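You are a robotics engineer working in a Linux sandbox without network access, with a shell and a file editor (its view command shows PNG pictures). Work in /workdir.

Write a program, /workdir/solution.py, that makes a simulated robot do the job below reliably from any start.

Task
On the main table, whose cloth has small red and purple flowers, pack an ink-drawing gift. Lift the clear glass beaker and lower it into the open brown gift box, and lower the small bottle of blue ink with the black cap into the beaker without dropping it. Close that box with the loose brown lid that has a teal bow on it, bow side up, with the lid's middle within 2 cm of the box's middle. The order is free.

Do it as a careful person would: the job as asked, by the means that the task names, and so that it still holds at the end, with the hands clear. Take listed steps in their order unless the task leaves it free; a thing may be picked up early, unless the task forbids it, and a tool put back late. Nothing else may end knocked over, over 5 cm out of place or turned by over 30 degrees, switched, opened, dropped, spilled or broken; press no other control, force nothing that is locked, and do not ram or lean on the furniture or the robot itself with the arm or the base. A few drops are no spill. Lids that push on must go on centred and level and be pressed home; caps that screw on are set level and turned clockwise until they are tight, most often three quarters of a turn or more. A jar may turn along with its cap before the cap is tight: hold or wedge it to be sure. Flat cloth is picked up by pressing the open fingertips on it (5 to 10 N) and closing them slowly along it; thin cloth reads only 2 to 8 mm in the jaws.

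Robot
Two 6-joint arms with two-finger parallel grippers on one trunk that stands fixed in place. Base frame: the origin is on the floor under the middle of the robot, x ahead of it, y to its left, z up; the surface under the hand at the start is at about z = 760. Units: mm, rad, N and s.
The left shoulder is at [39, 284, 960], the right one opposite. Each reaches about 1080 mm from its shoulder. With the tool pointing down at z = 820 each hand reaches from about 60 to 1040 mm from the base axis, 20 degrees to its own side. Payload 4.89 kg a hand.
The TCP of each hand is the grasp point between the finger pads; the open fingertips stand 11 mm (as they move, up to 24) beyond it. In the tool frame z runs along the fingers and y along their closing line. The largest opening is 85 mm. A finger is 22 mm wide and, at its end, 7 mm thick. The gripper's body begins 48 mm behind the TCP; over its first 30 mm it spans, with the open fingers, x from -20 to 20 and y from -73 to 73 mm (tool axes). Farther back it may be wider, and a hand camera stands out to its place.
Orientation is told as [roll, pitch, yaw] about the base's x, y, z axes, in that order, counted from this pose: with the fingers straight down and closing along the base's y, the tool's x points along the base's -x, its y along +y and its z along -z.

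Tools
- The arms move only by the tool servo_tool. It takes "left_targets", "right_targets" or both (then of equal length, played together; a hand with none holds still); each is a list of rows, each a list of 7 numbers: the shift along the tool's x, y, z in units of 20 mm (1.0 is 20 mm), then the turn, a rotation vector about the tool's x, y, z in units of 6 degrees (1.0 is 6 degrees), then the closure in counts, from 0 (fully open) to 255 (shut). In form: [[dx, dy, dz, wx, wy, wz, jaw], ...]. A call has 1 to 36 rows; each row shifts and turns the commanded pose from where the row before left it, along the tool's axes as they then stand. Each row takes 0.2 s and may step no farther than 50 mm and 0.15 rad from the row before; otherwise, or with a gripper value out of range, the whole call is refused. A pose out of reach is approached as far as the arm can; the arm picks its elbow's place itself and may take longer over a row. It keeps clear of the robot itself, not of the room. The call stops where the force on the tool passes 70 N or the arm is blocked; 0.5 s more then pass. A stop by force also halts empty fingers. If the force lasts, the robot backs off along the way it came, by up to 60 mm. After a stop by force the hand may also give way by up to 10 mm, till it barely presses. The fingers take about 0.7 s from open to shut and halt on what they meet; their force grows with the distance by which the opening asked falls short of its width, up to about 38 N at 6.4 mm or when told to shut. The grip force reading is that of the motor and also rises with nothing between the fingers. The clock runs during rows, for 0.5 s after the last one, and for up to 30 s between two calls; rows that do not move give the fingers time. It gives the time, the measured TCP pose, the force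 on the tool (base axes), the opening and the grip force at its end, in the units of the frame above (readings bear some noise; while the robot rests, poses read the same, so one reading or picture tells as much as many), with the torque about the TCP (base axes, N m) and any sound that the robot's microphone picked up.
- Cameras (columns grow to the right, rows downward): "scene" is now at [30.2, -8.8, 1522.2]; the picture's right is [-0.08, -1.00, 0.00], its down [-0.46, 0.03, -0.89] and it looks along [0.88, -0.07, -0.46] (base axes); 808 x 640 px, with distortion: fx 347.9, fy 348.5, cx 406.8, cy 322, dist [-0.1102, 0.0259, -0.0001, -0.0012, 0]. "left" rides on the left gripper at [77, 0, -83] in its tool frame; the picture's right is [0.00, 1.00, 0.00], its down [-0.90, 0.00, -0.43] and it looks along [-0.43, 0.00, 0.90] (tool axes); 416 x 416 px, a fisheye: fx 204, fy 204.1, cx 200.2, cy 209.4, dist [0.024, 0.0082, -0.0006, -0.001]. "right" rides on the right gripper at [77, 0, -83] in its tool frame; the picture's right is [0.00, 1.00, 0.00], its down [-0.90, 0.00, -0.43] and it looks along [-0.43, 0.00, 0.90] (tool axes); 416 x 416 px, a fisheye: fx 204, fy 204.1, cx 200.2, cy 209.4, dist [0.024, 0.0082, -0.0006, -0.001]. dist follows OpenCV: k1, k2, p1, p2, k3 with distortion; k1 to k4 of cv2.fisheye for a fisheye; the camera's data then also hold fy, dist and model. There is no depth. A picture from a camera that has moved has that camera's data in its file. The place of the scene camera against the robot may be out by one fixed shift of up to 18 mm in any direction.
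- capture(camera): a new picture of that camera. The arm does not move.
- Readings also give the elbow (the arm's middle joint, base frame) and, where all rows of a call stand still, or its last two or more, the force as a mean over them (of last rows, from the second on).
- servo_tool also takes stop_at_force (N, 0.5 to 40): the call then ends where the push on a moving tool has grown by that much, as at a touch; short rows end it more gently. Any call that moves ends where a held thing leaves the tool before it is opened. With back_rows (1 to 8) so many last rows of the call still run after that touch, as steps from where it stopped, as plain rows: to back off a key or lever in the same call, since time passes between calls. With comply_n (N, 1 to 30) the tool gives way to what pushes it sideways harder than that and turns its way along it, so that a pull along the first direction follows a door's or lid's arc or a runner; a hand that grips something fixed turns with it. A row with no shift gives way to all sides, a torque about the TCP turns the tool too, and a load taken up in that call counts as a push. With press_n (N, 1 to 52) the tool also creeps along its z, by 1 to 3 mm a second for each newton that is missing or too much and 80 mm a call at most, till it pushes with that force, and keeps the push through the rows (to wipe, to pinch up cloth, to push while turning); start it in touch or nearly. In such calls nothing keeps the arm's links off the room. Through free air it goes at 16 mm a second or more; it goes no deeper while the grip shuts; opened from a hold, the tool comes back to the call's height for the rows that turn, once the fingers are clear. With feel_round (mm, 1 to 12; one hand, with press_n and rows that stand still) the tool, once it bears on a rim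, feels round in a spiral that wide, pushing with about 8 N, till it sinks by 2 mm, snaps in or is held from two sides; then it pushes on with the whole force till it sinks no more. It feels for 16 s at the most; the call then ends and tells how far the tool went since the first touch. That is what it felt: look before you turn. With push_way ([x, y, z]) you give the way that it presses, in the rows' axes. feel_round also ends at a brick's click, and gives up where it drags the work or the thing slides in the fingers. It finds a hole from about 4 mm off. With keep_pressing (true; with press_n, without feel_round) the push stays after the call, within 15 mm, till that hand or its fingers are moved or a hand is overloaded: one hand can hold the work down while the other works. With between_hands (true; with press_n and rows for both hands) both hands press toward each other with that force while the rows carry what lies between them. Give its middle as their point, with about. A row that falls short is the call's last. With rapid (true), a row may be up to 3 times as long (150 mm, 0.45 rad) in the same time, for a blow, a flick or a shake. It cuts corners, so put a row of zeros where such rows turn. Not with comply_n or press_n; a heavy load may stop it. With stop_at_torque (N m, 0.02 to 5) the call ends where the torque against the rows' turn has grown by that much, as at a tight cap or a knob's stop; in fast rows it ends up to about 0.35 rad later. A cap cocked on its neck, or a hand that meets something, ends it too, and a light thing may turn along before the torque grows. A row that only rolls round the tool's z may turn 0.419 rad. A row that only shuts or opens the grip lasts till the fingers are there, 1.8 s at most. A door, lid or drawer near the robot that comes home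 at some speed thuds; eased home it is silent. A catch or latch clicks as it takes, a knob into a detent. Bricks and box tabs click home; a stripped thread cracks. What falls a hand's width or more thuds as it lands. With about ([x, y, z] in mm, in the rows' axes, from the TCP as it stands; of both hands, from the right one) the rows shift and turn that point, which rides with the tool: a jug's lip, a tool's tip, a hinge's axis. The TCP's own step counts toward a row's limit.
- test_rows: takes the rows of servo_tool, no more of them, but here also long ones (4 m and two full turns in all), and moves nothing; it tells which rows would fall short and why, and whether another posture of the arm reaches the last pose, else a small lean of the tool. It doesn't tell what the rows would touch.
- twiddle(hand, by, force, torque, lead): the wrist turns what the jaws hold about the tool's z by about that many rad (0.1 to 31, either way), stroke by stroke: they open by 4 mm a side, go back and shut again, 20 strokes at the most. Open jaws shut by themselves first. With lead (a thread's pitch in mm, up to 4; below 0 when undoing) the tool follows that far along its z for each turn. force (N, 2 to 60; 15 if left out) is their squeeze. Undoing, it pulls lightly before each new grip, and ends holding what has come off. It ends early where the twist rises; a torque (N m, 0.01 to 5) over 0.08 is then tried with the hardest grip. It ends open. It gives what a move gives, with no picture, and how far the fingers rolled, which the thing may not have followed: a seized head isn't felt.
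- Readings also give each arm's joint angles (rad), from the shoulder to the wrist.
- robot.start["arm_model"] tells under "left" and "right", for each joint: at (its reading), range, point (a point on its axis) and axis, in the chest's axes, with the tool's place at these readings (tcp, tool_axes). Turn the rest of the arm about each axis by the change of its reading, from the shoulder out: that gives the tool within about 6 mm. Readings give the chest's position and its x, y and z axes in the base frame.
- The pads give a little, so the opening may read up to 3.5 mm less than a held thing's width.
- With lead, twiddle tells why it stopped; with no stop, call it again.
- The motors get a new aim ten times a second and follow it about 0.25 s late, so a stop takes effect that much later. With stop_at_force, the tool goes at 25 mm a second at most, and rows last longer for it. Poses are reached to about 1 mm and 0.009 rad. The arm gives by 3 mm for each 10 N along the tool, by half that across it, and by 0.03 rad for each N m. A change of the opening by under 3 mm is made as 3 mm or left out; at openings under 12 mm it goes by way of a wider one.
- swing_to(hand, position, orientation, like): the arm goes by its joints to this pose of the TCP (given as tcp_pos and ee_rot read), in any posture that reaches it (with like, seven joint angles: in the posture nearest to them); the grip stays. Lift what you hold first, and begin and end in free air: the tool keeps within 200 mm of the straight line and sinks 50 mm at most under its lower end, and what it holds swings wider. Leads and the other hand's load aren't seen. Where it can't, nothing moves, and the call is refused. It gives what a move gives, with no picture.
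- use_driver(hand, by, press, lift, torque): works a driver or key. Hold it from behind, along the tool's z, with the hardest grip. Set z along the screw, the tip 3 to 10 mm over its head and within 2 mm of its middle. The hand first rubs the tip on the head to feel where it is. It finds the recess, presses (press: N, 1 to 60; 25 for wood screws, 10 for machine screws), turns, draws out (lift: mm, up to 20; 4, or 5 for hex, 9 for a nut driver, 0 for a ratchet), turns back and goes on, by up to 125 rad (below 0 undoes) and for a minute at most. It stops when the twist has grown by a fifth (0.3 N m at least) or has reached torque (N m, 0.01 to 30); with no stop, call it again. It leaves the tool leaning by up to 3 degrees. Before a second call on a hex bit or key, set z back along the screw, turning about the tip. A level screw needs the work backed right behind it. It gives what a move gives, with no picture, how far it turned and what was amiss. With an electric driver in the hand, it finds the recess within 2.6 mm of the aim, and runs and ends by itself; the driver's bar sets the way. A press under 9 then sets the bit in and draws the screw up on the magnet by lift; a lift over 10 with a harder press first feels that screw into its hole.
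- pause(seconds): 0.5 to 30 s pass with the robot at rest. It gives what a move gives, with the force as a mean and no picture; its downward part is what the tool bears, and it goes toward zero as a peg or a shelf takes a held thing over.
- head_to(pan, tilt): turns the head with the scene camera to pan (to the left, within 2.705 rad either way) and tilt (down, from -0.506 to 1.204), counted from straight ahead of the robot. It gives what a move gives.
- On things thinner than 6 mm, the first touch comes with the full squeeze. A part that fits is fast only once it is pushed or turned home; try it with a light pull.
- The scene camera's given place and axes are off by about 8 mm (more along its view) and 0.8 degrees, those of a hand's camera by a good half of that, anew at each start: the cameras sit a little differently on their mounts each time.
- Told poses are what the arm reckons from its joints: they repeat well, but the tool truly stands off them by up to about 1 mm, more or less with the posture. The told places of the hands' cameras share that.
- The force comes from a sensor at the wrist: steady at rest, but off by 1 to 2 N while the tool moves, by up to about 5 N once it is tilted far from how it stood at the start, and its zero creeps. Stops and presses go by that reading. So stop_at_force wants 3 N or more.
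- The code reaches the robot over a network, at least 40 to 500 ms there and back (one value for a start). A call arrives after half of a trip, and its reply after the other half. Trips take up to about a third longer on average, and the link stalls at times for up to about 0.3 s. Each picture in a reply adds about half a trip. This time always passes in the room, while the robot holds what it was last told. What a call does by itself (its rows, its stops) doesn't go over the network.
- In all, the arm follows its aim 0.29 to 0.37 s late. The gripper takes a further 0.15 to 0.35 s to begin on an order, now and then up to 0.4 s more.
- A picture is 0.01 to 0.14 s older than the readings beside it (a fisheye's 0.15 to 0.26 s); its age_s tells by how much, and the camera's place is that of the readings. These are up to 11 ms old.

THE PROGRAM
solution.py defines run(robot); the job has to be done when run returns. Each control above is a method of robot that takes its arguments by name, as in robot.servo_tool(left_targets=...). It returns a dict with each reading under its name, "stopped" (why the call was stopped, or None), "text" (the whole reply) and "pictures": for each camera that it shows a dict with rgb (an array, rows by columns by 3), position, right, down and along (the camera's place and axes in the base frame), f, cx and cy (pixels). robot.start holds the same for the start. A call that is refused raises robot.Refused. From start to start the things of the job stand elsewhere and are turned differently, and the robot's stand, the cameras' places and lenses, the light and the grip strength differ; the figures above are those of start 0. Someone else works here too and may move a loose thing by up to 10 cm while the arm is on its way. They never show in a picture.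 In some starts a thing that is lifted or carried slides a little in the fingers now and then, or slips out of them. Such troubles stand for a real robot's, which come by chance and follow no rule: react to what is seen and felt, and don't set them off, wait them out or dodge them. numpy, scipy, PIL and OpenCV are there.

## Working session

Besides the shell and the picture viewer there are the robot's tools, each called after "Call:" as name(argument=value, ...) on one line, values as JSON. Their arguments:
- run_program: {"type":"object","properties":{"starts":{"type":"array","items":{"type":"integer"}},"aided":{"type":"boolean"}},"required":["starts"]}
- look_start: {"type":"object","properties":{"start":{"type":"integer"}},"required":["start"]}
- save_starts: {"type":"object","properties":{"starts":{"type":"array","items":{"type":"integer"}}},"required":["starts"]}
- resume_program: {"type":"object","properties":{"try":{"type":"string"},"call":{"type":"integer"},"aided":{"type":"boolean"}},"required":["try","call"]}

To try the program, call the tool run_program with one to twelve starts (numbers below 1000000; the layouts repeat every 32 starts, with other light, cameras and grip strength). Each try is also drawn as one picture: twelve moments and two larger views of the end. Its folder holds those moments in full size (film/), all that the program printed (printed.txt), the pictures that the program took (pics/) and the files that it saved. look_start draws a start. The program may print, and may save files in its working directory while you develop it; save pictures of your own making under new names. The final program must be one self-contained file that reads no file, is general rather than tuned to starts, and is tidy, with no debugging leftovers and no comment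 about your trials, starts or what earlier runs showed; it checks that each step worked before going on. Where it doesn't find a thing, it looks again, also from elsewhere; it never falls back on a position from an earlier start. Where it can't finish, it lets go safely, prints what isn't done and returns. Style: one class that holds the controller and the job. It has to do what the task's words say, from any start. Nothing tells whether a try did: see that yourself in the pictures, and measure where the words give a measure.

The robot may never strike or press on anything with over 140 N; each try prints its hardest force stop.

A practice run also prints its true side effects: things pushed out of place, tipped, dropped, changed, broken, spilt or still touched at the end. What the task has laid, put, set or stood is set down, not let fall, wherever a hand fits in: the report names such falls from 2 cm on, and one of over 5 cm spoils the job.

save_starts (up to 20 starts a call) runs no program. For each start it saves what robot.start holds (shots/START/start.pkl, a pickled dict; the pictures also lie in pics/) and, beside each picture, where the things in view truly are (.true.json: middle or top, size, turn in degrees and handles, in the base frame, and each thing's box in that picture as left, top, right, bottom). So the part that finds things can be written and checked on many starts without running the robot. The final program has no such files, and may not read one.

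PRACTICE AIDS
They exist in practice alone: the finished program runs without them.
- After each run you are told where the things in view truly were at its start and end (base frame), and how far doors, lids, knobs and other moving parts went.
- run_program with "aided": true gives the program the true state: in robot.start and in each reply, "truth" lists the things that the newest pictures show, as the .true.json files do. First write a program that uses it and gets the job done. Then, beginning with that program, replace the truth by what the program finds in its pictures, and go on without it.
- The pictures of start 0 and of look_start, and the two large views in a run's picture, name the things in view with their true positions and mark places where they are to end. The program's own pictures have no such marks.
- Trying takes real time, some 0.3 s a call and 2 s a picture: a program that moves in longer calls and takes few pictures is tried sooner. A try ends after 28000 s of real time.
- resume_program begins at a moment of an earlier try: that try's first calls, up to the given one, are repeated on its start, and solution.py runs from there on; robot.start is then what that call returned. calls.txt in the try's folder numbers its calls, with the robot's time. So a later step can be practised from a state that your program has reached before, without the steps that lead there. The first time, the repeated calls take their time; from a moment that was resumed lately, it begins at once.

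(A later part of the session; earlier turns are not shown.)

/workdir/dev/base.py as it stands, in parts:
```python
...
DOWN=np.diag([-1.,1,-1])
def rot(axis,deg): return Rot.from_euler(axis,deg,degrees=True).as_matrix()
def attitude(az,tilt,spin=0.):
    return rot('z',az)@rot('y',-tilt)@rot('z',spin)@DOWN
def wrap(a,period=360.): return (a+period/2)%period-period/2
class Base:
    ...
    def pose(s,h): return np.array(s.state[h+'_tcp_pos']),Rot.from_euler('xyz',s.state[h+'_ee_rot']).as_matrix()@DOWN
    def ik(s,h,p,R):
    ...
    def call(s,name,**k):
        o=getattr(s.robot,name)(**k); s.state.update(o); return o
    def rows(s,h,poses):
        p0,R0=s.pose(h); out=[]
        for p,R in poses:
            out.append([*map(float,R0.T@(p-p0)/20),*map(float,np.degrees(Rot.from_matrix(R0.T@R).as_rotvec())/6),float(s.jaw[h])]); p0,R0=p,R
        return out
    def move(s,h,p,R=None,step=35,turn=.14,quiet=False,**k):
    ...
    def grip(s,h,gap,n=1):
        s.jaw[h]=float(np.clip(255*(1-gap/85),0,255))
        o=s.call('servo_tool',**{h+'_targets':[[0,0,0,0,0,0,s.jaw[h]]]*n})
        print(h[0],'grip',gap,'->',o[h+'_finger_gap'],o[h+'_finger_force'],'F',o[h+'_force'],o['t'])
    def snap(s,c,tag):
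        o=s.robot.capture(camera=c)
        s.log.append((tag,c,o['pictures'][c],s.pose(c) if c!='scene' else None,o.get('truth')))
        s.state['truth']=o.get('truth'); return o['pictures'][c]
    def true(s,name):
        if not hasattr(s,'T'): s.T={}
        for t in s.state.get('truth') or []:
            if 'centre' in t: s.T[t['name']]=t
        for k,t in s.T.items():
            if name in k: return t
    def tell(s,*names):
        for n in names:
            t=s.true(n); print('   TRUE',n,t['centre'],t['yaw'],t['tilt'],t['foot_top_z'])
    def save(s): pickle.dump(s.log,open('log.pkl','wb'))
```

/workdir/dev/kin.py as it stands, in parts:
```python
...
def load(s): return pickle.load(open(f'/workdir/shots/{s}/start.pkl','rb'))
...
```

```bash
cd /workdir; head -36 runs/005_start1/printed.txt | cut -c1-190; cat > dev/sheet.py <<'E'
import pickle,cv2,numpy as np,sys
L=pickle.load(open(sys.argv[1],'rb'))
idx=[int(a) for a in sys.argv[2].split(',')] if len(sys.argv)>2 else range(len(L))
print([(i,l[0]) for i,l in enumerate(L)])
ims=[cv2.resize(L[i][2]['rgb'],(416,416)).copy() for i in idx]
for i,im in zip(idx,ims): cv2.putText(im,f'{i} {L[i][0]}',(5,15),0,.5,(255,255,0),1)
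n=4 if len(ims)>3 else len(ims)
while len(ims)%n: ims.append(ims[0]*0)
cv2.imwrite('/workdir/view/a.png',np.vstack([np.hstack(ims[i:i+n]) for i in range(0,len(ims),n)])[:,:,::-1])
E
python3 dev/sheet.py runs/005_start1/log.pkl 1,2,3,4,5,7,8,9,10,11,13,6
```

```text
r at [ 407.1 -206.   900.6] err [0.1 0.  0.6] [0.002 0.    0.   ] F [-0.2, 0.5, -0.1] gap 85.1  2.4
r grip 45 -> 45.3 0.1 F [0.0, 0.3, 0.2] 4.0
r at [ 406.9 -205.9  843.2] err [-0.1  0.1  0.2] [ 0.    -0.002  0.   ] F [0.0, 0.2, 0.1] gap 45.3  5.6
r grip 0 -> 22.1 40.0 F [0.1, 0.3, 0.2] 7.1
r at [ 407.5 -206.3  960. ] err [ 0.5 -0.3  0. ] [-0.002  0.005  0.   ] F [0.2, 0.2, -1.2] gap 22.1  9.2
w [-0.1, 0.4, -1.0]
r at [ 782.9 -210.2  959.5] err [-0.1  0.8 -0.5] [0.    0.002 0.   ] F [-0.7, 0.2, -1.2] gap 22.1  13.3
   TRUE bottle [782.0, -210.0, 915.0] -92.0 0 [876.0, 954.0]
   TRUE beaker [783.0, -211.0, 805.0] -84.0 0 [760.0, 850.0]
r at [ 782.5 -211.8  960.3] err [-0.5 -0.8  0.3] [0.    0.002 0.   ] F [-0.3, 0.5, -0.5] gap 22.1  14.4
r at [ 783.7 -211.3  860.2] err [ 0.7 -0.3  0.2] [ 0.    -0.007  0.   ] F [-0.3, 0.5, -0.4] gap 22.1  16.5
r at [ 783.  -211.2  846.8] err [ 0.  -0.2  6.8] [0.    0.001 0.   ] F [0.1, 0.3, 0.0] gap 22.1 stopped in row 10 (right hand): the force on the tool changed by as much as was asked; the com
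   TRUE bottle [783.0, -211.0, 803.0] -92.0 0 [764.0, 842.0]
   TRUE beaker [783.0, -211.0, 805.0] -84.0 0 [760.0, 850.0]
r grip 32 -> 31.5 0.0 F [-0.2, 0.3, 0.0] 20.6
r at [ 782.8 -210.9  899.9] err [-0.2  0.1 -0.1] [0.    0.001 0.   ] F [-0.4, 0.3, -0.4] gap 31.5  22.2
   TRUE bottle [782.0, -211.0, 803.0] -92.0 0 [764.0, 842.0]
   TRUE beaker [783.0, -211.0, 805.0] -84.0 0 [760.0, 850.0]
r grip 85 -> 85.1 0.1 F [-0.3, 0.3, -0.2] 23.9
r at [ 783.1 -210.6  839.8] err [ 0.1  0.4 -0.2] [0.    0.001 0.   ] F [-0.1, 0.7, 0.1] gap 85.1  26.0
r grip 0 -> 78.9 39.6 F [-0.7, 1.1, 0.5] 28.0
r at [ 783.  -210.   880.1] err [0.  0.  0.1] [0.    0.001 0.   ] F [0.0, 0.1, -2.6] gap 78.9  29.5
w [-0.1, 0.3, -2.5]
   TRUE bottle [782.0, -209.0, 843.0] -92.0 0 [804.0, 882.0]
   TRUE beaker [783.0, -209.0, 845.0] -83.0 0 [800.0, 890.0]
r at [ 783.3 -208.4  840.4] err [0.3 0.6 5.4] [0.    0.001 0.   ] F [0.1, 0.3, -1.9] gap 78.9 stopped in row 16 (right hand): the force on the tool changed by as much as was asked; the comma
r grip 85 -> 85.1 0.1 F [-0.2, 0.8, -0.1] 36.1
r at [ 782.6 -208.4  949.6] err [-0.4 -0.4 -0.4] [0. 0. 0.] F [0.0, 0.6, -0.3] gap 85.1  37.6
r at [ 559.7 -329.   999. ] err [-0.3  1.  -1. ] [ 0.    -0.002  0.   ] F [-0.2, 0.5, 0.0] gap 85.1  40.0
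l at [645.7  22.3 879.4] err [-0.3 -0.7 -0.6] [ 0.002 -0.002  0.004] F [-0.4, -0.8, 0.2] gap 85.1  42.5
l grip 70 -> 70.4 0.2 F [-0.2, -0.7, 0.0] 44.0
l at [646.6  23.7 880.9] err [0.6 0.7 0.9] [-0.004  0.004 -0.006] F [0.0, -1.0, -0.3] gap 70.4  45.0
l at [645.3  22.6 809. ] err [-0.7 -0.4 -1. ] [ 0.003 -0.002  0.004] F [-0.1, -1.0, 0.2] gap 70.4  46.8
l at [646.2  23.2 794.5] err [ 0.2  0.2 14.5] [ 0.002 -0.002  0.004] F [-0.4, -1.2, 0.4] gap 70.4 stopped in row 10 (left hand): the force on the tool changed by as much as was asked; the co
l at [645.9  23.2 800.5] err [-0.1  0.2 -0.5] [ 0.003 -0.002  0.004] F [-0.7, -1.2, -0.4] gap 70.4  50.3
l grip 0 -> 36.1 39.9 F [0.4, -1.0, 1.0] 52.1
[(0, 'bo'), (1, 'bo held'), (2, 'over'), (3, 'in'), (4, 'out'), (5, 'beaker held'), (6, 'lid'), (7, 'lid held'), (8, 'lid up'), (9, 'under'), (10, 'over box'), (11, 'on'), (12, 'on'), (13, 'on')]
```

View /workdir/view/a.png

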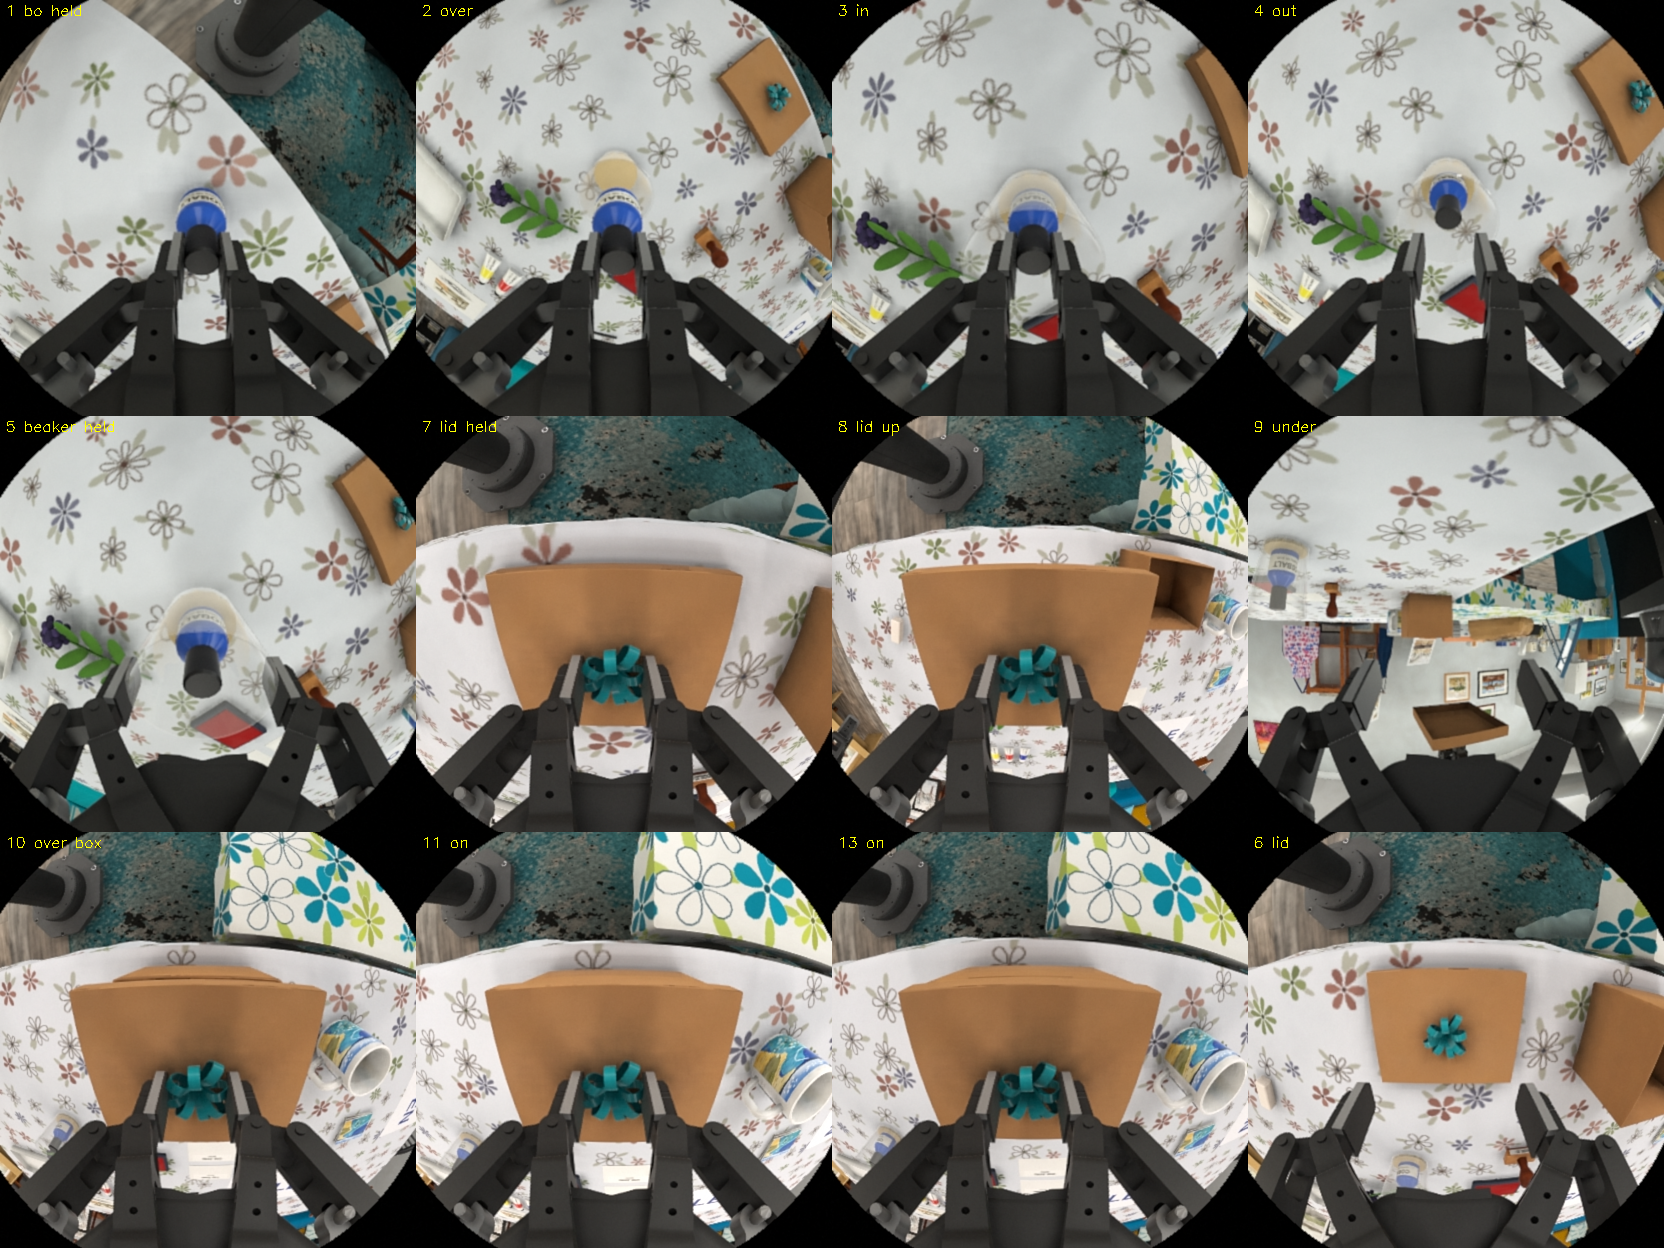

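```bash
cd /workdir; cat >> dev/base.py <<'E'
def tip(gap):
    y=gap/2+7.5-13.2
    return 60.9+np.sqrt(57.5**2-y*y)+44.5-138.4
def tcp_for(corner,R,gap):
    """TCP that puts the lowest edge of the pads at corner."""
    sx=-11.*np.clip(R[2,0]*20,-1,1)
    return np.array(corner)-R@np.array([sx,0,tip(gap)])
def via(b,h,p,a0,a1):
    p0,_=b.pose(h); a0=np.array(a0,float);a1=np.array(a1,float);p=np.array(p,float)
    n=int(max(np.linalg.norm(p-p0)/35,np.abs(a1-a0).sum()/7.5))+1
    poses=[(p0+(p-p0)*i/n,attitude(*(a0+(a1-a0)*i/n))) for i in range(1,n+1)]
    while poses: b.call('servo_tool',**{h+'_targets':b.rows(h,poses[:36])}); poses=poses[36:]
    b.move(h,p,attitude(*a1))
E
cat > dev/e3.py <<'E'
def run(robot):
    b=Base(robot); Z=np.array([0,0,1.])
    def P(n,z): c=b.true(n)['centre']; return np.array([c[0],c[1],z])
    try:
        h='right'
        b.jaw[h]=120
        b.move(h,P('bottle',900),DOWN); b.snap(h,'bo')
        b.move(h,P('bottle',843),DOWN,step=15); b.grip(h,0)
        b.move(h,P('bottle',960),DOWN,step=30)
        b.move(h,P('beaker',960),DOWN); b.snap(h,'over')
        b.move(h,P('beaker',847),DOWN,step=15)
        b.grip(h,32); b.move(h,P('beaker',900),DOWN,step=15); b.snap(h,'out'); b.tell('bottle','beaker')
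        def trial(tag,R,side,gap,opening,depth):
            c=P('beaker',850-depth)+R[:,1]*side; t=tcp_for(c,R,gap)
            b.move(h,t+Z*50,R); b.grip(h,opening); b.move(h,t,R,step=12); b.grip(h,0); b.snap(h,tag); b.tell('bottle','beaker')
            b.move(h,t+Z*40,R,step=12); b.snap(h,tag+' up'); b.tell('bottle','beaker'); print(b.state[h+'_moment'])
            b.move(h,t,R,step=12); b.grip(h,opening); b.move(h,t+Z*50,R,step=20); b.snap(h,'after'); b.tell('bottle','beaker')
        trial('pinch0',DOWN,36,3,22,20)
        trial('pinch33',attitude(0,33),36,3,22,20)
        trial('out33',attitude(0,33),0,79,85,16)
        b.move(h,[520,-230,930],attitude(90,70,0))
        h='left'
        b.move(h,[520,-50,1000],DOWN); b.snap('right','side'); b.grip(h,3); b.snap('right','side shut')
        via(b,h,[520,-50,1000],(0,0,0),(0,0,90)); b.snap('right','side 90'); b.grip(h,70)
        b.move('right',[520,-400,1000],DOWN)
        a0=(0,0,90)
        for az in (-45,-20,0,20,45):
            a=(az,40,180); a=(az,40,180) if az>-25 else (az,40,180)
            if b.ik(h,P('lid',800),attitude(*a))[0][6]<0 and a0[2]>0 and az>-30 and a0[0]<-30:
                via(b,h,P('lid',950),a0,(0,0,0)); a0=(0,0,0)
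            a=(az,40,180 if az<-30 else -180)
            R=attitude(*a); t=tcp_for(P('lid',780),R,36)
            via(b,h,t+Z*60,a0,a); a0=a
            b.move(h,t,R,step=15); b.grip(h,0); b.move(h,t+Z*40,R,step=12); b.snap(h,f'lid {az}'); b.tell('lid')
            b.move(h,t,R,step=12); b.grip(h,65); b.move(h,t+Z*60,R,step=30); b.snap(h,'after'); b.tell('lid')
    finally: b.save()
E
cat dev/base.py dev/e3.py > solution.py
```

```text
(no output)
```

Call:
run_program(starts=[1], aided=true)

```text
start 1: the program ran to its end; ended at 150 s after 106 calls; force stops 0; side effects: none; picture: runs/006_start1/film.png
truly, at the start (base frame, mm): glue size beaker middle [783.0, -211.0, 805.0], turned -84.0 degrees; open gift box top [811.0, 189.0, 762.0], turned 45.0 degrees; cobalt ink bottle middle [407.0, -206.0, 799.0], turned -92.0 degrees; size beaker top [783.0, -211.0, 764.0], turned -84.0 degrees; gift box lid middle [646.0, 23.0, 776.0], turned -135.0 degrees; open gift box middle [811.0, 189.0, 814.0], turned 45.0 degrees; block eraser middle [509.0, -269.0, 771.0], turned -65.0 degrees
truly, at the end (base frame, mm): glue size beaker middle [784.0, -202.0, 805.0], turned -78.0 degrees; cobalt ink bottle middle [784.0, -205.0, 803.0], turned -87.0 degrees; size beaker top [784.0, -202.0, 764.0], turned -78.0 degrees; gift box lid middle [647.0, 21.0, 776.0], turned -134.0 degrees; open gift box middle [811.0, 189.0, 814.0], turned 45.0 degrees; block eraser middle [509.0, -269.0, 771.0], turned -65.0 degrees; sold stamp middle [898.0, -49.0, 796.0], turned -135.0 degrees; silk flower sprig middle [834.0, -339.0, 780.0], turned -125.0 degrees; red ink pad middle [983.0, -162.0, 767.0], turned -135.0 degrees; paint tray middle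 [785.0, -587.0, 772.0], turned -135.0 degrees; price card middle [1068.0, -21.0, 760.0], turned -135.0 degrees
 0 [760.0, 793.0]
l at [639.3  22.9 805. ] err [-0.6 -2.3  0.2] [ 0.003 -0.002 -0.02 ] F [-1.5, -0.2, 0.9] gap 32.0  111.0
l grip 65 -> 65.5 0.1 F [-1.4, 0.2, 0.2] 112.7
l at [639.3  23.  804.3] err [ -0.6  -2.2 -60.5] [ 0.003 -0.002 -0.02 ] F [-1.5, 0.5, 0.6] gap 65.5  113.6
   TRUE lid [645.0, 21.0, 776.0] -135.0 0 [760.0, 793.0]
l at [638.9  20.9 864.5] err [ 0.4 -0.1 -0.3] [ 0.002  0.004 -0.   ] F [-0.8, -0.4, 0.8] gap 65.5  116.0
l at [638.5  21.1 805.1] err [-0.   0.1  0.3] [-0.001 -0.007  0.007] F [-0.9, 0.5, 0.1] gap 65.5  117.6
l grip 0 -> 34.7 39.5 F [-1.0, 0.5, 0.4] 119.8
l at [638.3  20.8 844.5] err [-0.2 -0.2 -0.3] [0.004 0.002 0.   ] F [-0.6, -0.2, -0.5] gap 34.7  121.3
   TRUE lid [646.0, 21.0, 816.0] -135.0 0 [798.0, 833.0]
l at [638.7  21.1 805.7] err [0.2 0.1 0.9] [-0.003  0.002 -0.005] F [-0.9, 0.0, 1.5] gap 34.7  123.0
l grip 65 -> 65.1 0.0 F [-0.2, -0.3, 0.0] 124.5
l at [638.5  21.1 865.3] err [-0.   0.1  0.5] [-0.003  0.002 -0.005] F [-0.8, -0.3, -0.3] gap 65.1  125.8
   TRUE lid [646.0, 21.0, 776.0] -135.0 0 [760.0, 793.0]
l at [639.3  18.7 864.8] err [-0.6 -0.1 -0. ] [-0.002 -0.002  0.003] F [0.5, -0.5, 0.6] gap 65.1  128.2
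l at [639.8  18.4 804.6] err [-0.1 -0.4 -0.2] [ 0.002 -0.002 -0.004] F [0.2, -0.7, 0.4] gap 65.1  129.8
l grip 0 -> 35.6 39.5 F [0.5, -0.4, 0.4] 132.0
l at [639.5  19.5 845.3] err [-0.4  0.7  0.5] [-0.004 -0.     0.003] F [0.3, -0.4, -0.5] gap 35.6  133.5
   TRUE lid [646.0, 22.0, 817.0] -135.0 0 [801.0, 834.0]
l at [640.6  18.3 804.8] err [ 0.7 -0.5 -0. ] [ 0.003 -0.    -0.006] F [0.1, 0.3, 0.2] gap 35.6  135.2
l grip 65 -> 65.1 0.1 F [0.2, 0.0, 0.6] 136.7
l at [639.2  18.9 864.1] err [-0.7  0.1 -0.7] [-0.002 -0.     0.003] F [0.2, 0.3, 0.0] gap 65.1  138.0
   TRUE lid [647.0, 21.0, 776.0] -135.0 0 [760.0, 793.0]
l at [643.1  16.8 864.8] err [ 0.7  0.4 -0. ] [-0.006 -0.003  0.001] F [1.8, 0.1, 0.7] gap 65.1  140.7
l at [642.   16.5 804.5] err [-0.4  0.1 -0.3] [0.003 0.005 0.005] F [1.6, -0.3, 0.5] gap 65.1  142.2
l grip 0 -> 31.3 40.0 F [1.5, -0.5, 1.9] 143.7
l at [642.8  16.5 844.6] err [ 0.4  0.1 -0.2] [-0.002 -0.001 -0.   ] F [1.5, -0.3, -0.5] gap 31.3  145.3
   TRUE lid [647.0, 21.0, 817.0] -135.0 1 [799.0, 834.0]
l at [642.5  16.5 805. ] err [0.1 0.1 0.2] [ 0. -0. -0.] F [1.3, -0.8, 1.0] gap 31.3  146.9
l grip 65 -> 64.9 0.1 F [1.4, -0.4, 0.5] 148.5
l at [642.2  16.4 864.4] err [-0.2 -0.  -0.4] [-0.001 -0.     0.001] F [1.5, 0.2, 0.1] gap 64.9  149.7
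   TRUE lid [647.0, 21.0, 776.0] -134.0 0 [760.0, 793.0]
```

```bash
cd /workdir; sed -n '7,88p' runs/006_start1/printed.txt | grep -v 'grip [1-9]' | sed 's/err \[[^]]*\] \[[^]]*\]//' | cut -c1-150 | grep -E 'TRUE|grip|^\[|stop'; python3 dev/sheet.py runs/006_start1/log.pkl 4,7,10,12,13,14,15,19
```

```text
   TRUE bottle [782.0, -211.0, 803.0] -92.0 0 [764.0, 842.0]
   TRUE beaker [783.0, -211.0, 805.0] -84.0 0 [760.0, 850.0]
r grip 0 -> 5.5 38.0 F [-0.9, -0.6, 3.6] 21.3
   TRUE bottle [782.0, -208.0, 804.0] -94.0 2 [764.0, 844.0]
   TRUE beaker [782.0, -209.0, 806.0] -85.0 2 [760.0, 853.0]
   TRUE bottle [782.0, -207.0, 838.0] -94.0 5 [797.0, 879.0]
   TRUE beaker [782.0, -208.0, 840.0] -85.0 5 [791.0, 889.0]
[0.02, -0.07, 0.0]
   TRUE bottle [781.0, -208.0, 803.0] -93.0 0 [764.0, 842.0]
   TRUE beaker [782.0, -206.0, 805.0] -85.0 0 [760.0, 850.0]
r grip 0 -> 6.4 39.4 F [-1.7, 0.9, -1.3] 34.2
   TRUE bottle [785.0, -208.0, 803.0] -88.0 0 [764.0, 842.0]
   TRUE beaker [785.0, -206.0, 805.0] -80.0 0 [760.0, 850.0]
   TRUE bottle [785.0, -206.0, 841.0] -89.0 2 [802.0, 881.0]
   TRUE beaker [785.0, -204.0, 844.0] -80.0 2 [797.0, 891.0]
[-0.05, -0.32, -0.11]
   TRUE bottle [785.0, -206.0, 803.0] -87.0 0 [764.0, 842.0]
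   TRUE beaker [785.0, -203.0, 805.0] -79.0 0 [760.0, 850.0]
r grip 0 -> 78.0 39.8 F [-2.2, 1.1, 1.9] 47.9
   TRUE bottle [785.0, -205.0, 803.0] -87.0 0 [764.0, 842.0]
   TRUE beaker [785.0, -202.0, 805.0] -78.0 0 [760.0, 850.0]
   TRUE bottle [785.0, -205.0, 842.0] -87.0 1 [802.0, 881.0]
   TRUE beaker [785.0, -202.0, 844.0] -78.0 1 [798.0, 889.0]
[-0.16, -0.36, -0.16]
   TRUE bottle [784.0, -205.0, 803.0] -87.0 0 [764.0, 842.0]
   TRUE beaker [784.0, -202.0, 805.0] -78.0 0 [760.0, 850.0]
l grip 0 -> 36.1 39.6 F [-2.4, 0.0, 0.4] 81.0
   TRUE lid [647.0, 24.0, 816.0] -135.0 0 [800.0, 833.0]
   TRUE lid [646.0, 23.0, 776.0] -135.0 0 [760.0, 793.0]
l grip 0 -> 32.0 40.1 F [-1.6, -0.3, 1.5] 108.8
   TRUE lid [645.0, 21.0, 777.0] -135.0 0 [760.0, 793.0]
   TRUE lid [645.0, 21.0, 776.0] -135.0 0 [760.0, 793.0]
l grip 0 -> 34.7 39.5 F [-1.0, 0.5, 0.4] 119.8
   TRUE lid [646.0, 21.0, 816.0] -135.0 0 [798.0, 833.0]
[(0, 'bo'), (1, 'over'), (2, 'out'), (3, 'pinch0'), (4, 'pinch0 up'), (5, 'after'), (6, 'pinch33'), (7, 'pinch33 up'), (8, 'after'), (9, 'out33'), (10, 'out33 up'), (11, 'after'), (12, 'side'), (13, 'side shut'), (14, 'side 90'), (15, 'lid -45'), (16, 'after'), (17, 'lid -20'), (18, 'after'), (19, 'lid 0'), (20, 'after'), (21, 'lid 20'), (22, 'after'), (23, 'lid 45'), (24, 'after')]
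```

View /workdir/view/a.png

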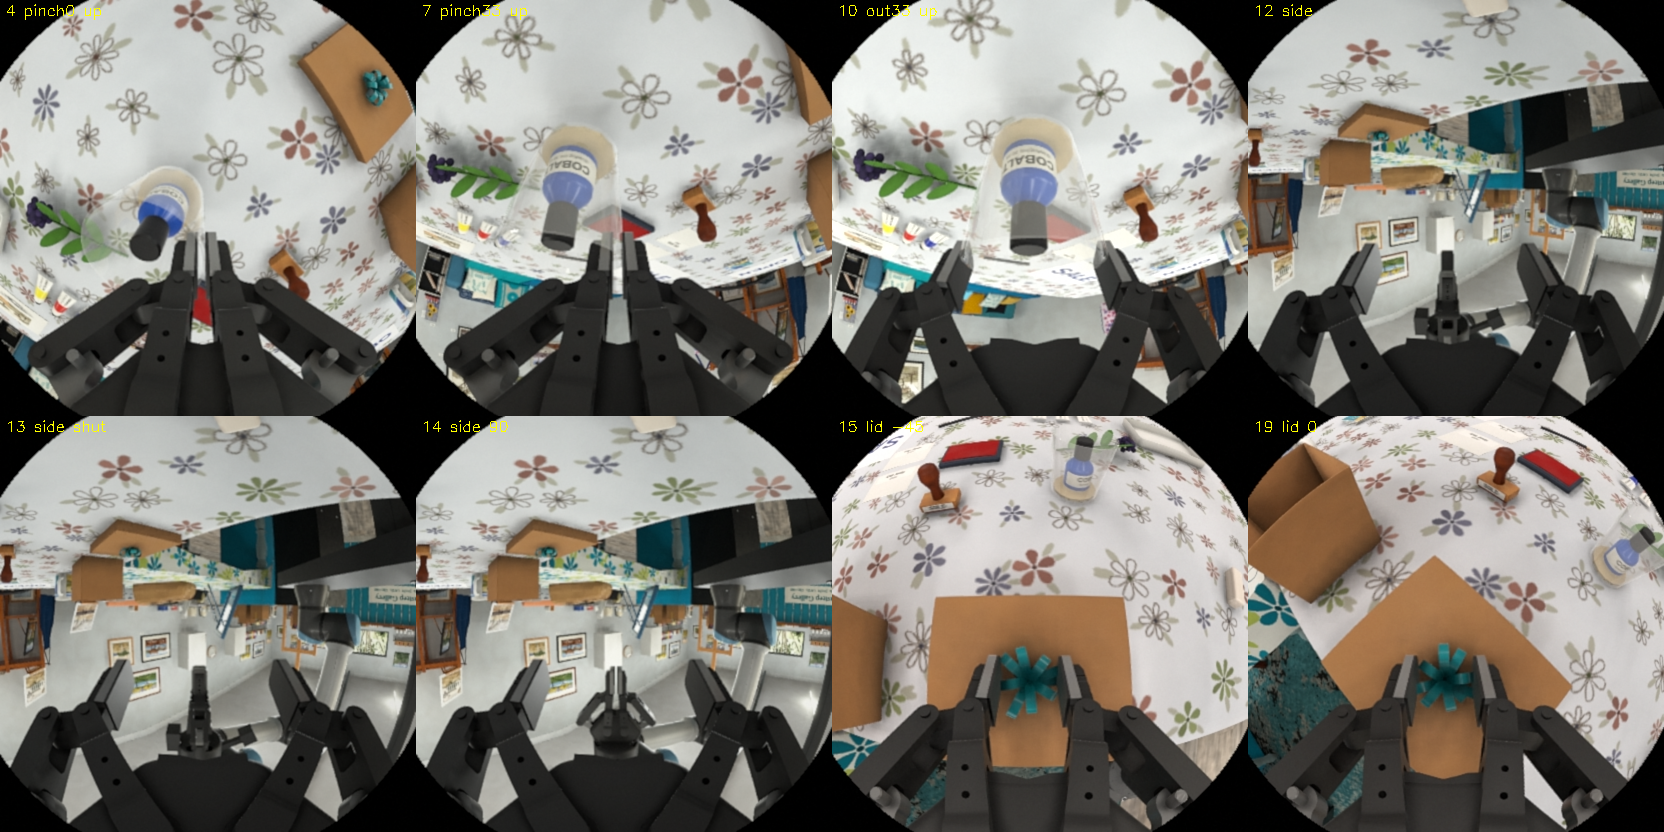

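```bash
cd /workdir; cat > dev/cam.py <<'E'
import numpy as np,cv2
def project(c,P):
    P=np.asarray(P,float); d=P-c['position']
    x,y,z=d@c['right'],d@c['down'],d@c['along']; k=c['dist']
    if c['model']=='fisheye':
        r=np.hypot(x,y)+1e-9; t=np.arctan2(r,z); t2=t*t
        s=t*(1+t2*(k[0]+t2*(k[1]+t2*(k[2]+t2*k[3]))))/r; u,v=x*s,y*s
    else:
        x,y=x/z,y/z; r2=x*x+y*y; g=1+r2*(k[0]+r2*(k[1]+r2*k[4]))
        u=x*g+2*k[2]*x*y+k[3]*(r2+2*x*x); v=y*g+k[2]*(r2+2*y*y)+2*k[3]*x*y
    return np.stack([c['f']*u+c['cx'],c['fy']*v+c['cy']],-1)
def rectify(c,o,ax,ay,nx,ny,s):
    X,Y=np.meshgrid(np.arange(nx)*s,np.arange(ny)*s)
    uv=project(c,np.array(o)+X[...,None]*np.array(ax)+Y[...,None]*np.array(ay)).astype(np.float32)
    return cv2.remap(c['rgb'],uv[...,0],uv[...,1],cv2.INTER_CUBIC)
E
cat > dev/t2.py <<'E'
import sys; sys.path.insert(0,'/workdir/dev')
from cam import *; import pickle
L=pickle.load(open('runs/006_start1/log.pkl','rb'))
out=[]
for i in (12,13,14):
    im=rectify(L[i][2],[520-130,-50,1160],[1,0,0],[0,0,-1],520,400,.5)
    im=(255*(im/255.)**.6).astype(np.uint8)
    for k in range(0,520,40): im[::4,k+20 if k+20<520 else 0]=(255,0,0)
    for k in range(0,400,40): im[k,::4]=(255,0,0)
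    im[320,:]=(0,255,0); im[:,260]=(0,255,0)
    out.append(im)
cv2.imwrite('view/a.png',np.hstack(out)[:,:,::-1])
E
python3 dev/t2.py
```

```text
(no output)
```

View /workdir/view/a.png

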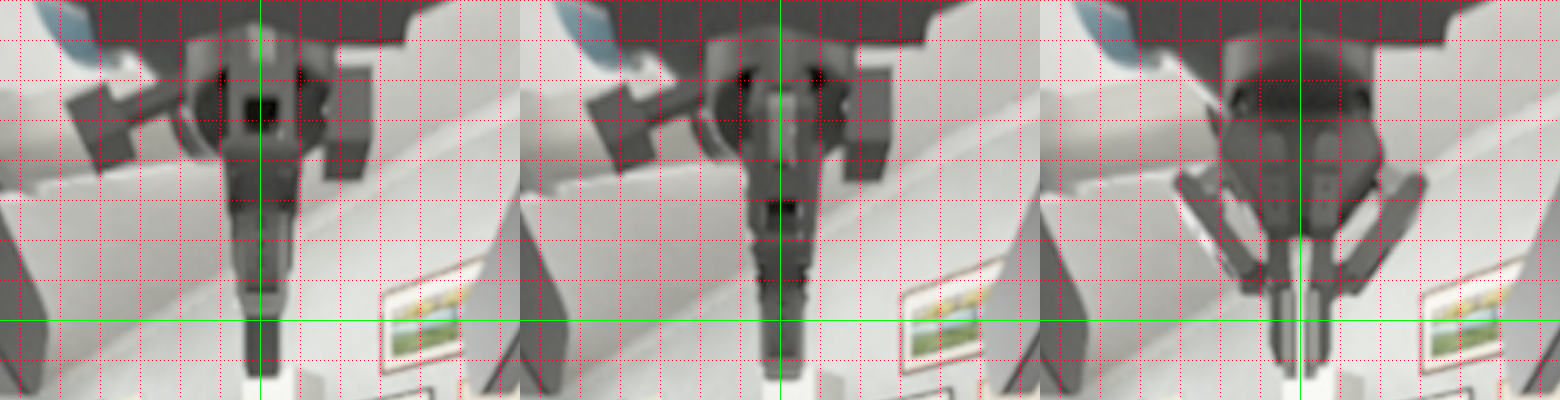

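```bash
cd /workdir; cat > dev/t3.py <<'E'
import sys; sys.path.insert(0,'/workdir/dev')
from cam import *; import pickle
from scipy.spatial.transform import Rotation as Rot
from scipy.optimize import least_squares
np.set_printoptions(suppress=True,precision=2,linewidth=150)
L=pickle.load(open('runs/006_start1/log.pkl','rb'))
for t,c,p,(tp,R),tr in L[:3]+L[9:12]+L[15:20]:
    C=np.array([p['right'],p['down'],p['along']]).T
    print(c,R.T@(p['position']-tp),np.degrees(Rot.from_matrix(R.T@C).as_euler('zxy')),p['age_s'])
def rays(c,uv):
    K=np.array([[c['f'],0,c['cx']],[0,c['fy'],c['cy']],[0,0,1]])
    n=cv2.fisheye.undistortPoints(uv[None].astype(float),K,np.array(c['dist']))[0]
    return np.c_[n,np.ones(len(n))]
def axes(c): return np.array([c['right'],c['down'],c['along']]).T
def calib(pics):
    sift=cv2.SIFT_create(contrastThreshold=.02); F=[]
    for c in pics:
        o=c['position']+c['along']*(760-c['position'][2])/c['along'][2]-[200,200,0]
        g=cv2.cvtColor(rectify(c,o,[1,0,0],[0,1,0],400,400,1.),cv2.COLOR_RGB2GRAY)
        k,d=sift.detectAndCompute(g,None)
        P=o+np.c_[np.array([q.pt for q in k]),np.zeros(len(k))]
        F.append((P,d))
    M=[]
    for i in range(len(F)):
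        for j in range(i):
            near=(np.linalg.norm(F[i][0][:,None]-F[j][0][None],axis=2)<20).astype(np.uint8)
            for m in cv2.BFMatcher().match(F[i][1],F[j][1],near):
                if m.distance<200: M.append((i,j,F[i][0][m.queryIdx],F[j][0][m.trainIdx]))
    I=np.array([m[0] for m in M]);J=np.array([m[1] for m in M]);A=np.array([m[2] for m in M]);B=np.array([m[3] for m in M])
    C=np.array([axes(c) for c in pics]);O=np.array([c['position'] for c in pics])
    def hit(x,K,P):
        d=np.einsum('nji,nj->ni',C[K],P-O[K]); d=np.einsum('nij,nj->ni',C[K],Rot.from_rotvec(np.radians(x[3:6])).apply(d))
        o=O[K]+C[K]@x[:3]
        return (o+d*((760+x[6]-o[:,2])/d[:,2])[:,None])[:,:2]
    f=lambda x: np.r_[(hit(x,I,A)-hit(x,J,B)).ravel(),x/[4,4,4,.5,.5,.5,1]]
    r=least_squares(f,np.zeros(7),loss='soft_l1',f_scale=.7); r=least_squares(f,r.x,loss='cauchy',f_scale=.7)
    print(len(M),r.x,np.median(np.abs(r.fun)),np.median(np.abs(f(np.zeros(7)))))
L4=pickle.load(open('runs/004_start1/log.pkl','rb'))
P=[o['pictures'][c] for t,c,o in L4]
calib(P[:6]);calib(P[:4]);calib([P[0],P[3],P[4],P[5]]);calib([l[2] for l in L[:12]])
calib([P[6]]+P[8:]);calib([l[2] for l in L[15:]]);calib([l[2] for l in L[15:]]+P[8:])
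E
python3 dev/t3.py
```

```text
right [ 76.3   -0.46 -82.4 ] [ 90.01  -0.05 -25.53] 0.241
right [ 76.2  -0.4 -82.3] [ 89.92   0.04 -25.46] 0.235
right [ 76.53  -0.6  -82.59] [ 89.96   0.   -25.43] 0.245
right [ 76.85  -0.35 -82.28] [ 89.92  -0.05 -25.5 ] 0.242
right [ 76.46  -0.27 -82.54] [ 89.92  -0.03 -25.42] 0.239
right [ 76.38  -0.52 -82.61] [ 89.91  -0.15 -25.47] 0.23
left [ 75.99   0.01 -83.74] [ 89.95  -0.04 -25.41] 0.229
left [ 75.99  -0.16 -83.79] [ 89.86  -0.03 -25.4 ] 0.228
left [ 75.82  -0.28 -83.91] [ 89.82   0.04 -25.45] 0.243
left [ 75.69  -0.28 -83.76] [ 89.83   0.06 -25.48] 0.221
left [ 76.06  -0.83 -83.16] [ 89.91  -0.08 -25.48] 0.239
1879 [ 0.59  2.92 -1.26  0.21 -0.3   0.38  0.08] 0.39348079856745244 0.6680448410118061
1618 [ 0.06  2.71 -1.71  0.2  -0.35  0.39  0.14] 0.3177229230518037 0.5258881417853161
470 [ 0.58 -1.2   3.34 -0.18  0.11 -0.04 -4.08] 0.26610566197848584 1.8049334552758864
10277 [ 9.6   2.   -1.69  0.16 -0.   -0.03 -0.07] 0.3870601726350884 0.5692706485524468
1497 [ 0.42 -2.88  2.96 -0.56  0.54 -0.07  0.57] 0.5921284770713555 1.8117797678516787
12842 [  1.4   -7.13 -12.47  -0.38   0.58   0.4   16.42] 0.2591118065547562 1.4136612604290804
21734 [ 1.23 -3.16  4.58 -0.48  0.43 -0.3  -0.3 ] 0.3925098116052368 2.002817412457034
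```

```bash
cd /workdir; cat > dev/t4.py <<'E'
import sys; sys.path.insert(0,'/workdir/dev')
from base import *; from kin import load; import json
class R: start=load(0)
b=Base(R)
def truth(s):
    th={}
    for c in ['scene','left','right']:
        for t in json.load(open(f'shots/{s}/pics/000_{c}.true.json'))['things']:
            if 'centre' in t: th[t['name']]=t
    return th
def hand_points(gap):
    t=tip(gap);P=[]
    def seg(a,c,n):
        for u in np.linspace(0,1,n): P.append(np.array(a)*(1-u)+np.array(c)*u)
    for sy in (-1,1):
        for sx in (-1,1):
            g=gap/2
            prof=[(11,g+7.5,t),(11,g+12,t-8),(11,g+15,t-22),(13.5,g+29,t-41),(13.5,g+33,t-51),(12,66,-64-gap*.28)]
            for a,c in zip(prof,prof[1:]): seg(np.array(a)*[sx,sy,1],np.array(c)*[sx,sy,1],4)
            seg([sx*20,sy*(g+12),t-40],[sx*20,sy*25,-70],5)
    for a in np.arange(0,6.28,.5):
        for z in (-85,-110,-140): P.append([38*np.cos(a),38*np.sin(a),z])
    for y in (-20,0,20):
        for x,z in ((-32,-70),(-53,-70),(-56,-90),(-56,-127),(55,-85),(80,-72),(97,-108)): P.append([x,y,z])
    return np.array(P)
def clear(P,box):
    c,yaw=box; q=(P-np.r_[c,0])@rot('z',yaw)
    dx,dy=np.abs(q[...,0])-69,np.abs(q[...,1])-56.5
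    d=np.where((dx>0)&(dy>0),np.hypot(dx,dy),np.abs(np.maximum(dx,dy)))-1
    inside=np.maximum(dx,dy)<0
    h=np.maximum(q[...,2]-868,0)
    return np.hypot(d,h),inside,h
for s in range(32):
    T=truth(s); bx=T['open gift box']; box=(np.array(bx['centre'][:2]),bx['yaw'])
    v=box[0]-[60,420]; br=np.degrees(np.arctan2(v[1],v[0]))
    offs=np.array([[x,y,0] for x in np.arange(-21,22,3.5) for y in (-9,-6,-3,0,3,6,9)])
    bc=np.minimum(68-np.abs(offs[:,0]),55.5-np.abs(offs[:,1]))-40
    cen=offs@rot('z',box[1]).T+np.r_[box[0],852]
    res={}
    for kind,side,gap,sdep in (('out',0,85,17),('pin',36,14,18),('pin',-36,14,18)):
        H=hand_points(gap); best=None
        for tilt in (0,10,15,20,25,30,35,40,45):
            for dev in (range(-90,91,10) if tilt<20 else range(-50,51,10)):
                Rm=attitude(br+dev,tilt,180)
                rel=Rm@np.array([0,side,-(tip(gap if side==0 else 5)-sdep)])
                P=cen[:,None]+rel+H@Rm.T
                d,ins,h=clear(P,box)
                fing=(H[:,2]>-60)
                d=np.where(~ins&fing&(h<=0),-d,d)
                cl=np.minimum(d.min(1),bc)
                for i in np.argsort(-cl)[:25]:
                    if best and cl[i]<=best[0]+.3: break
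                    q,m=b.ik('left',cen[i]+rel+[0,0,118],Rm)
                    if m>3 and abs(q[6])<3.0: best=(round(cl[i],1),tilt,dev,*offs[i][:2]); break
        if best and (kind not in res or best[0]>res[kind][0]): res[kind]=tuple(float(x) for x in best)
    print(s,round(np.linalg.norm(v)),round(wrap(box[1]-br,180)),res)
E
time python3 dev/t4.py
```

```text
0 943 59 {'out': (3.7, 15.0, 0.0, -3.5, 6.0), 'pin': (14.0, 15.0, -50.0, -14.0, 0.0)}
1 786 62 {'out': (4.9, 0.0, -60.0, 0.0, 0.0), 'pin': (14.0, 15.0, -40.0, 14.0, 0.0)}
2 943 59 {'out': (3.7, 15.0, 0.0, -3.5, 6.0), 'pin': (14.0, 15.0, -50.0, -14.0, 0.0)}
3 899 -33 {'out': (5.4, 10.0, 20.0, -3.5, -3.0), 'pin': (14.0, 15.0, 70.0, -14.0, 0.0)}
4 943 59 {'out': (3.7, 15.0, 0.0, -3.5, 6.0), 'pin': (14.0, 15.0, -50.0, -14.0, 0.0)}
5 1041 69 {'out': (-4.1, 40.0, -10.0, -7.0, -3.0), 'pin': (9.5, 40.0, -10.0, 17.5, 6.0)}
6 917 61 {'out': (3.8, 10.0, 0.0, -3.5, -3.0), 'pin': (14.0, 10.0, -10.0, 14.0, 0.0)}
7 798 30 {'out': (4.1, 0.0, -90.0, 0.0, 0.0), 'pin': (14.0, 10.0, -80.0, -14.0, 0.0)}
8 864 5 {'out': (6.2, 0.0, -50.0, 0.0, 0.0), 'pin': (14.0, 15.0, 80.0, 14.0, 0.0)}
9 992 61 {'out': (1.4, 25.0, -10.0, -3.5, -9.0), 'pin': (12.7, 30.0, -20.0, 14.0, 0.0)}
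10 936 -67 {'out': (4.4, 15.0, -10.0, -7.0, -9.0), 'pin': (13.7, 10.0, 40.0, -14.0, 0.0)}
11 1050 64 {'out': (-4.1, 45.0, -10.0, 10.5, 3.0), 'pin': (7.9, 45.0, -30.0, 14.0, -6.0)}
12 854 49 {'out': (4.5, 0.0, -10.0, 0.0, 0.0), 'pin': (14.0, 10.0, -60.0, 14.0, 0.0)}
13 985 60 {'out': (1.9, 25.0, 0.0, -7.0, 3.0), 'pin': (13.8, 25.0, -40.0, -14.0, 0.0)}
14 788 -56 {'out': (6.5, 0.0, 70.0, 0.0, 0.0), 'pin': (14.0, 15.0, 20.0, 14.0, 0.0)}
15 569 51 {'out': (4.4, 0.0, -70.0, 0.0, 6.0), 'pin': (14.0, 10.0, -60.0, -14.0, 0.0)}
16 820 -73 {'out': (5.4, 10.0, -20.0, 3.5, 3.0), 'pin': (14.0, 15.0, 30.0, 14.0, 0.0)}
17 914 -16 {'out': (5.4, 10.0, 40.0, 3.5, 3.0), 'pin': (12.5, 10.0, 40.0, 14.0, -3.0)}
18 968 -1 {'out': (-0.1, 35.0, 50.0, -3.5, -9.0), 'pin': (10.7, 25.0, -50.0, -14.0, -3.0)}
19 1019 -59 {'out': (-2.3, 35.0, -10.0, 0.0, -9.0), 'pin': (9.5, 40.0, 20.0, 14.0, -6.0)}
20 770 50 {'out': (4.2, 0.0, -70.0, 0.0, -3.0), 'pin': (14.0, 10.0, -60.0, -14.0, 0.0)}
21 890 -35 {'out': (5.7, 10.0, 20.0, 3.5, 3.0), 'pin': (14.0, 15.0, 40.0, -14.0, 0.0)}
22 774 62 {'out': (5.0, 0.0, -60.0, 0.0, 3.0), 'pin': (14.0, 15.0, -40.0, -14.0, 0.0)}
23 887 -26 {'out': (5.8, 10.0, -80.0, -3.5, 3.0), 'pin': (14.0, 15.0, 50.0, 14.0, 0.0)}
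24 1056 -7 {'out': (-15.5, 40.0, -20.0, -21.0, -6.0), 'pin': (6.5, 45.0, 20.0, 7.0, -9.0)}
25 840 -38 {'out': (4.8, 0.0, 20.0, 0.0, 3.0), 'pin': (13.9, 15.0, 40.0, 14.0, 0.0)}
26 1036 -32 {'out': (-6.6, 45.0, 20.0, -3.5, -9.0), 'pin': (7.0, 40.0, 20.0, -21.0, 6.0)}
27 902 -85 {'out': (5.8, 10.0, 40.0, 3.5, -3.0), 'pin': (14.0, 15.0, -10.0, 14.0, 0.0)}
28 747 42 {'out': (4.7, 0.0, -80.0, 0.0, 0.0), 'pin': (14.0, 10.0, -30.0, -14.0, 0.0)}
29 760 76 {'out': (5.9, 0.0, -50.0, 0.0, 0.0), 'pin': (14.0, 15.0, -30.0, -14.0, 0.0)}
30 943 59 {'out': (3.7, 15.0, 0.0, -3.5, 6.0), 'pin': (14.0, 15.0, -50.0, -14.0, 0.0)}
31 869 8 {'out': (4.8, 0.0, -50.0, 0.0, 0.0), 'pin': (13.9, 10.0, 80.0, -14.0, 0.0)}
real	0m18.380s
user	0m17.466s
sys	0m1.087s
```

```bash
cd /workdir; cat > dev/data.py <<'E'
import pickle,json
def load(s): return pickle.load(open(f'/workdir/shots/{s}/start.pkl','rb'))
def truth(s):
    th={}
    for c in ['scene','left','right']:
        for t in json.load(open(f'/workdir/shots/{s}/pics/000_{c}.true.json'))['things']:
            if 'centre' in t: th[t['name']]=t
    key={'box':'open gift box','lid':'gift box lid','beaker':'glue size beaker','bottle':'cobalt ink bottle'}
    return {k:th[v] for k,v in key.items()}
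E
cat > dev/t5.py <<'E'
import sys; sys.path.insert(0,'/workdir/dev')
from cam import *; from data import *
np.set_printoptions(suppress=True,precision=2,linewidth=170)
def white(c):
    X,Y=np.meshgrid(np.arange(400,1300,12.),np.arange(-600,900,12.))
    P=np.stack([X,Y,X*0+760],-1).reshape(-1,3); d=P-c['position']; P=P[d@c['along']>.5*np.linalg.norm(d,axis=1)]
    uv=project(c,P).round().astype(int); h,w=c['rgb'].shape[:2]; ok=(uv[:,0]>=0)&(uv[:,0]<w)&(uv[:,1]>=0)&(uv[:,1]<h)
    v=c['rgb'][uv[ok,1],uv[ok,0]].astype(float); v=v[v.min(1)>.72*v.max(1)]
    l=v.sum(1); v=v[(l>np.percentile(l,50))&(l<np.percentile(l,90))]
    return np.median(v,0)
tiles=[]
for s in range(32):
    d=load(s);T=truth(s);row=[]
    for cam in ('scene','left','right'):
        c=d['pictures'][cam]; w=white(c)
        if s%4==0: print(s,cam,w,end='; ' if cam!='right' else '\n')
        for k,z in (('beaker',775),('bottle',800),('lid',780)):
            u=project(c,[*T[k]['centre'][:2],z]); t=cv2.getRectSubPix(c['rgb'],(36,36),(float(u[0]),float(u[1])))
            if not(0<u[0]<c['rgb'].shape[1] and 0<u[1]<c['rgb'].shape[0]): t=t*0
            row.append(cv2.resize(np.clip(t/w*200,0,255).astype(np.uint8),(60,60),interpolation=cv2.INTER_CUBIC))
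    tiles.append(np.hstack(row+[np.zeros((60,8,3),np.uint8)]))
tiles.append(tiles[0]*0)
cv2.imwrite('view/a.png',np.hstack([np.vstack(tiles[i:i+11]) for i in (0,11,22)])[:,:,::-1])
E
python3 dev/t5.py
```

```text
0 scene [175. 177. 178.]; 0 left [159. 154. 150.]; 0 right [214. 217. 218.]
4 scene [193. 192. 182.]; 4 left [179. 180. 169.]; 4 right [238. 231. 216.]
8 scene [183. 183. 181.]; 8 left [214. 211. 202.]; 8 right [191. 193. 192.]
12 scene [213. 211. 204.]; 12 left [228. 229. 223.]; 12 right [223. 222. 213.]
16 scene [178. 188. 189.]; 16 left [188. 195. 195.]; 16 right [190. 193. 191.]
20 scene [194. 191. 186.]; 20 left [185. 183. 177.]; 20 right [233. 234. 228.]
24 scene [199. 193. 185.]; 24 left [212. 203. 187.]; 24 right [241. 237. 225.]
28 scene [197. 195. 191.]; 28 left [180. 187. 189.]; 28 right [191. 182. 172.]
```

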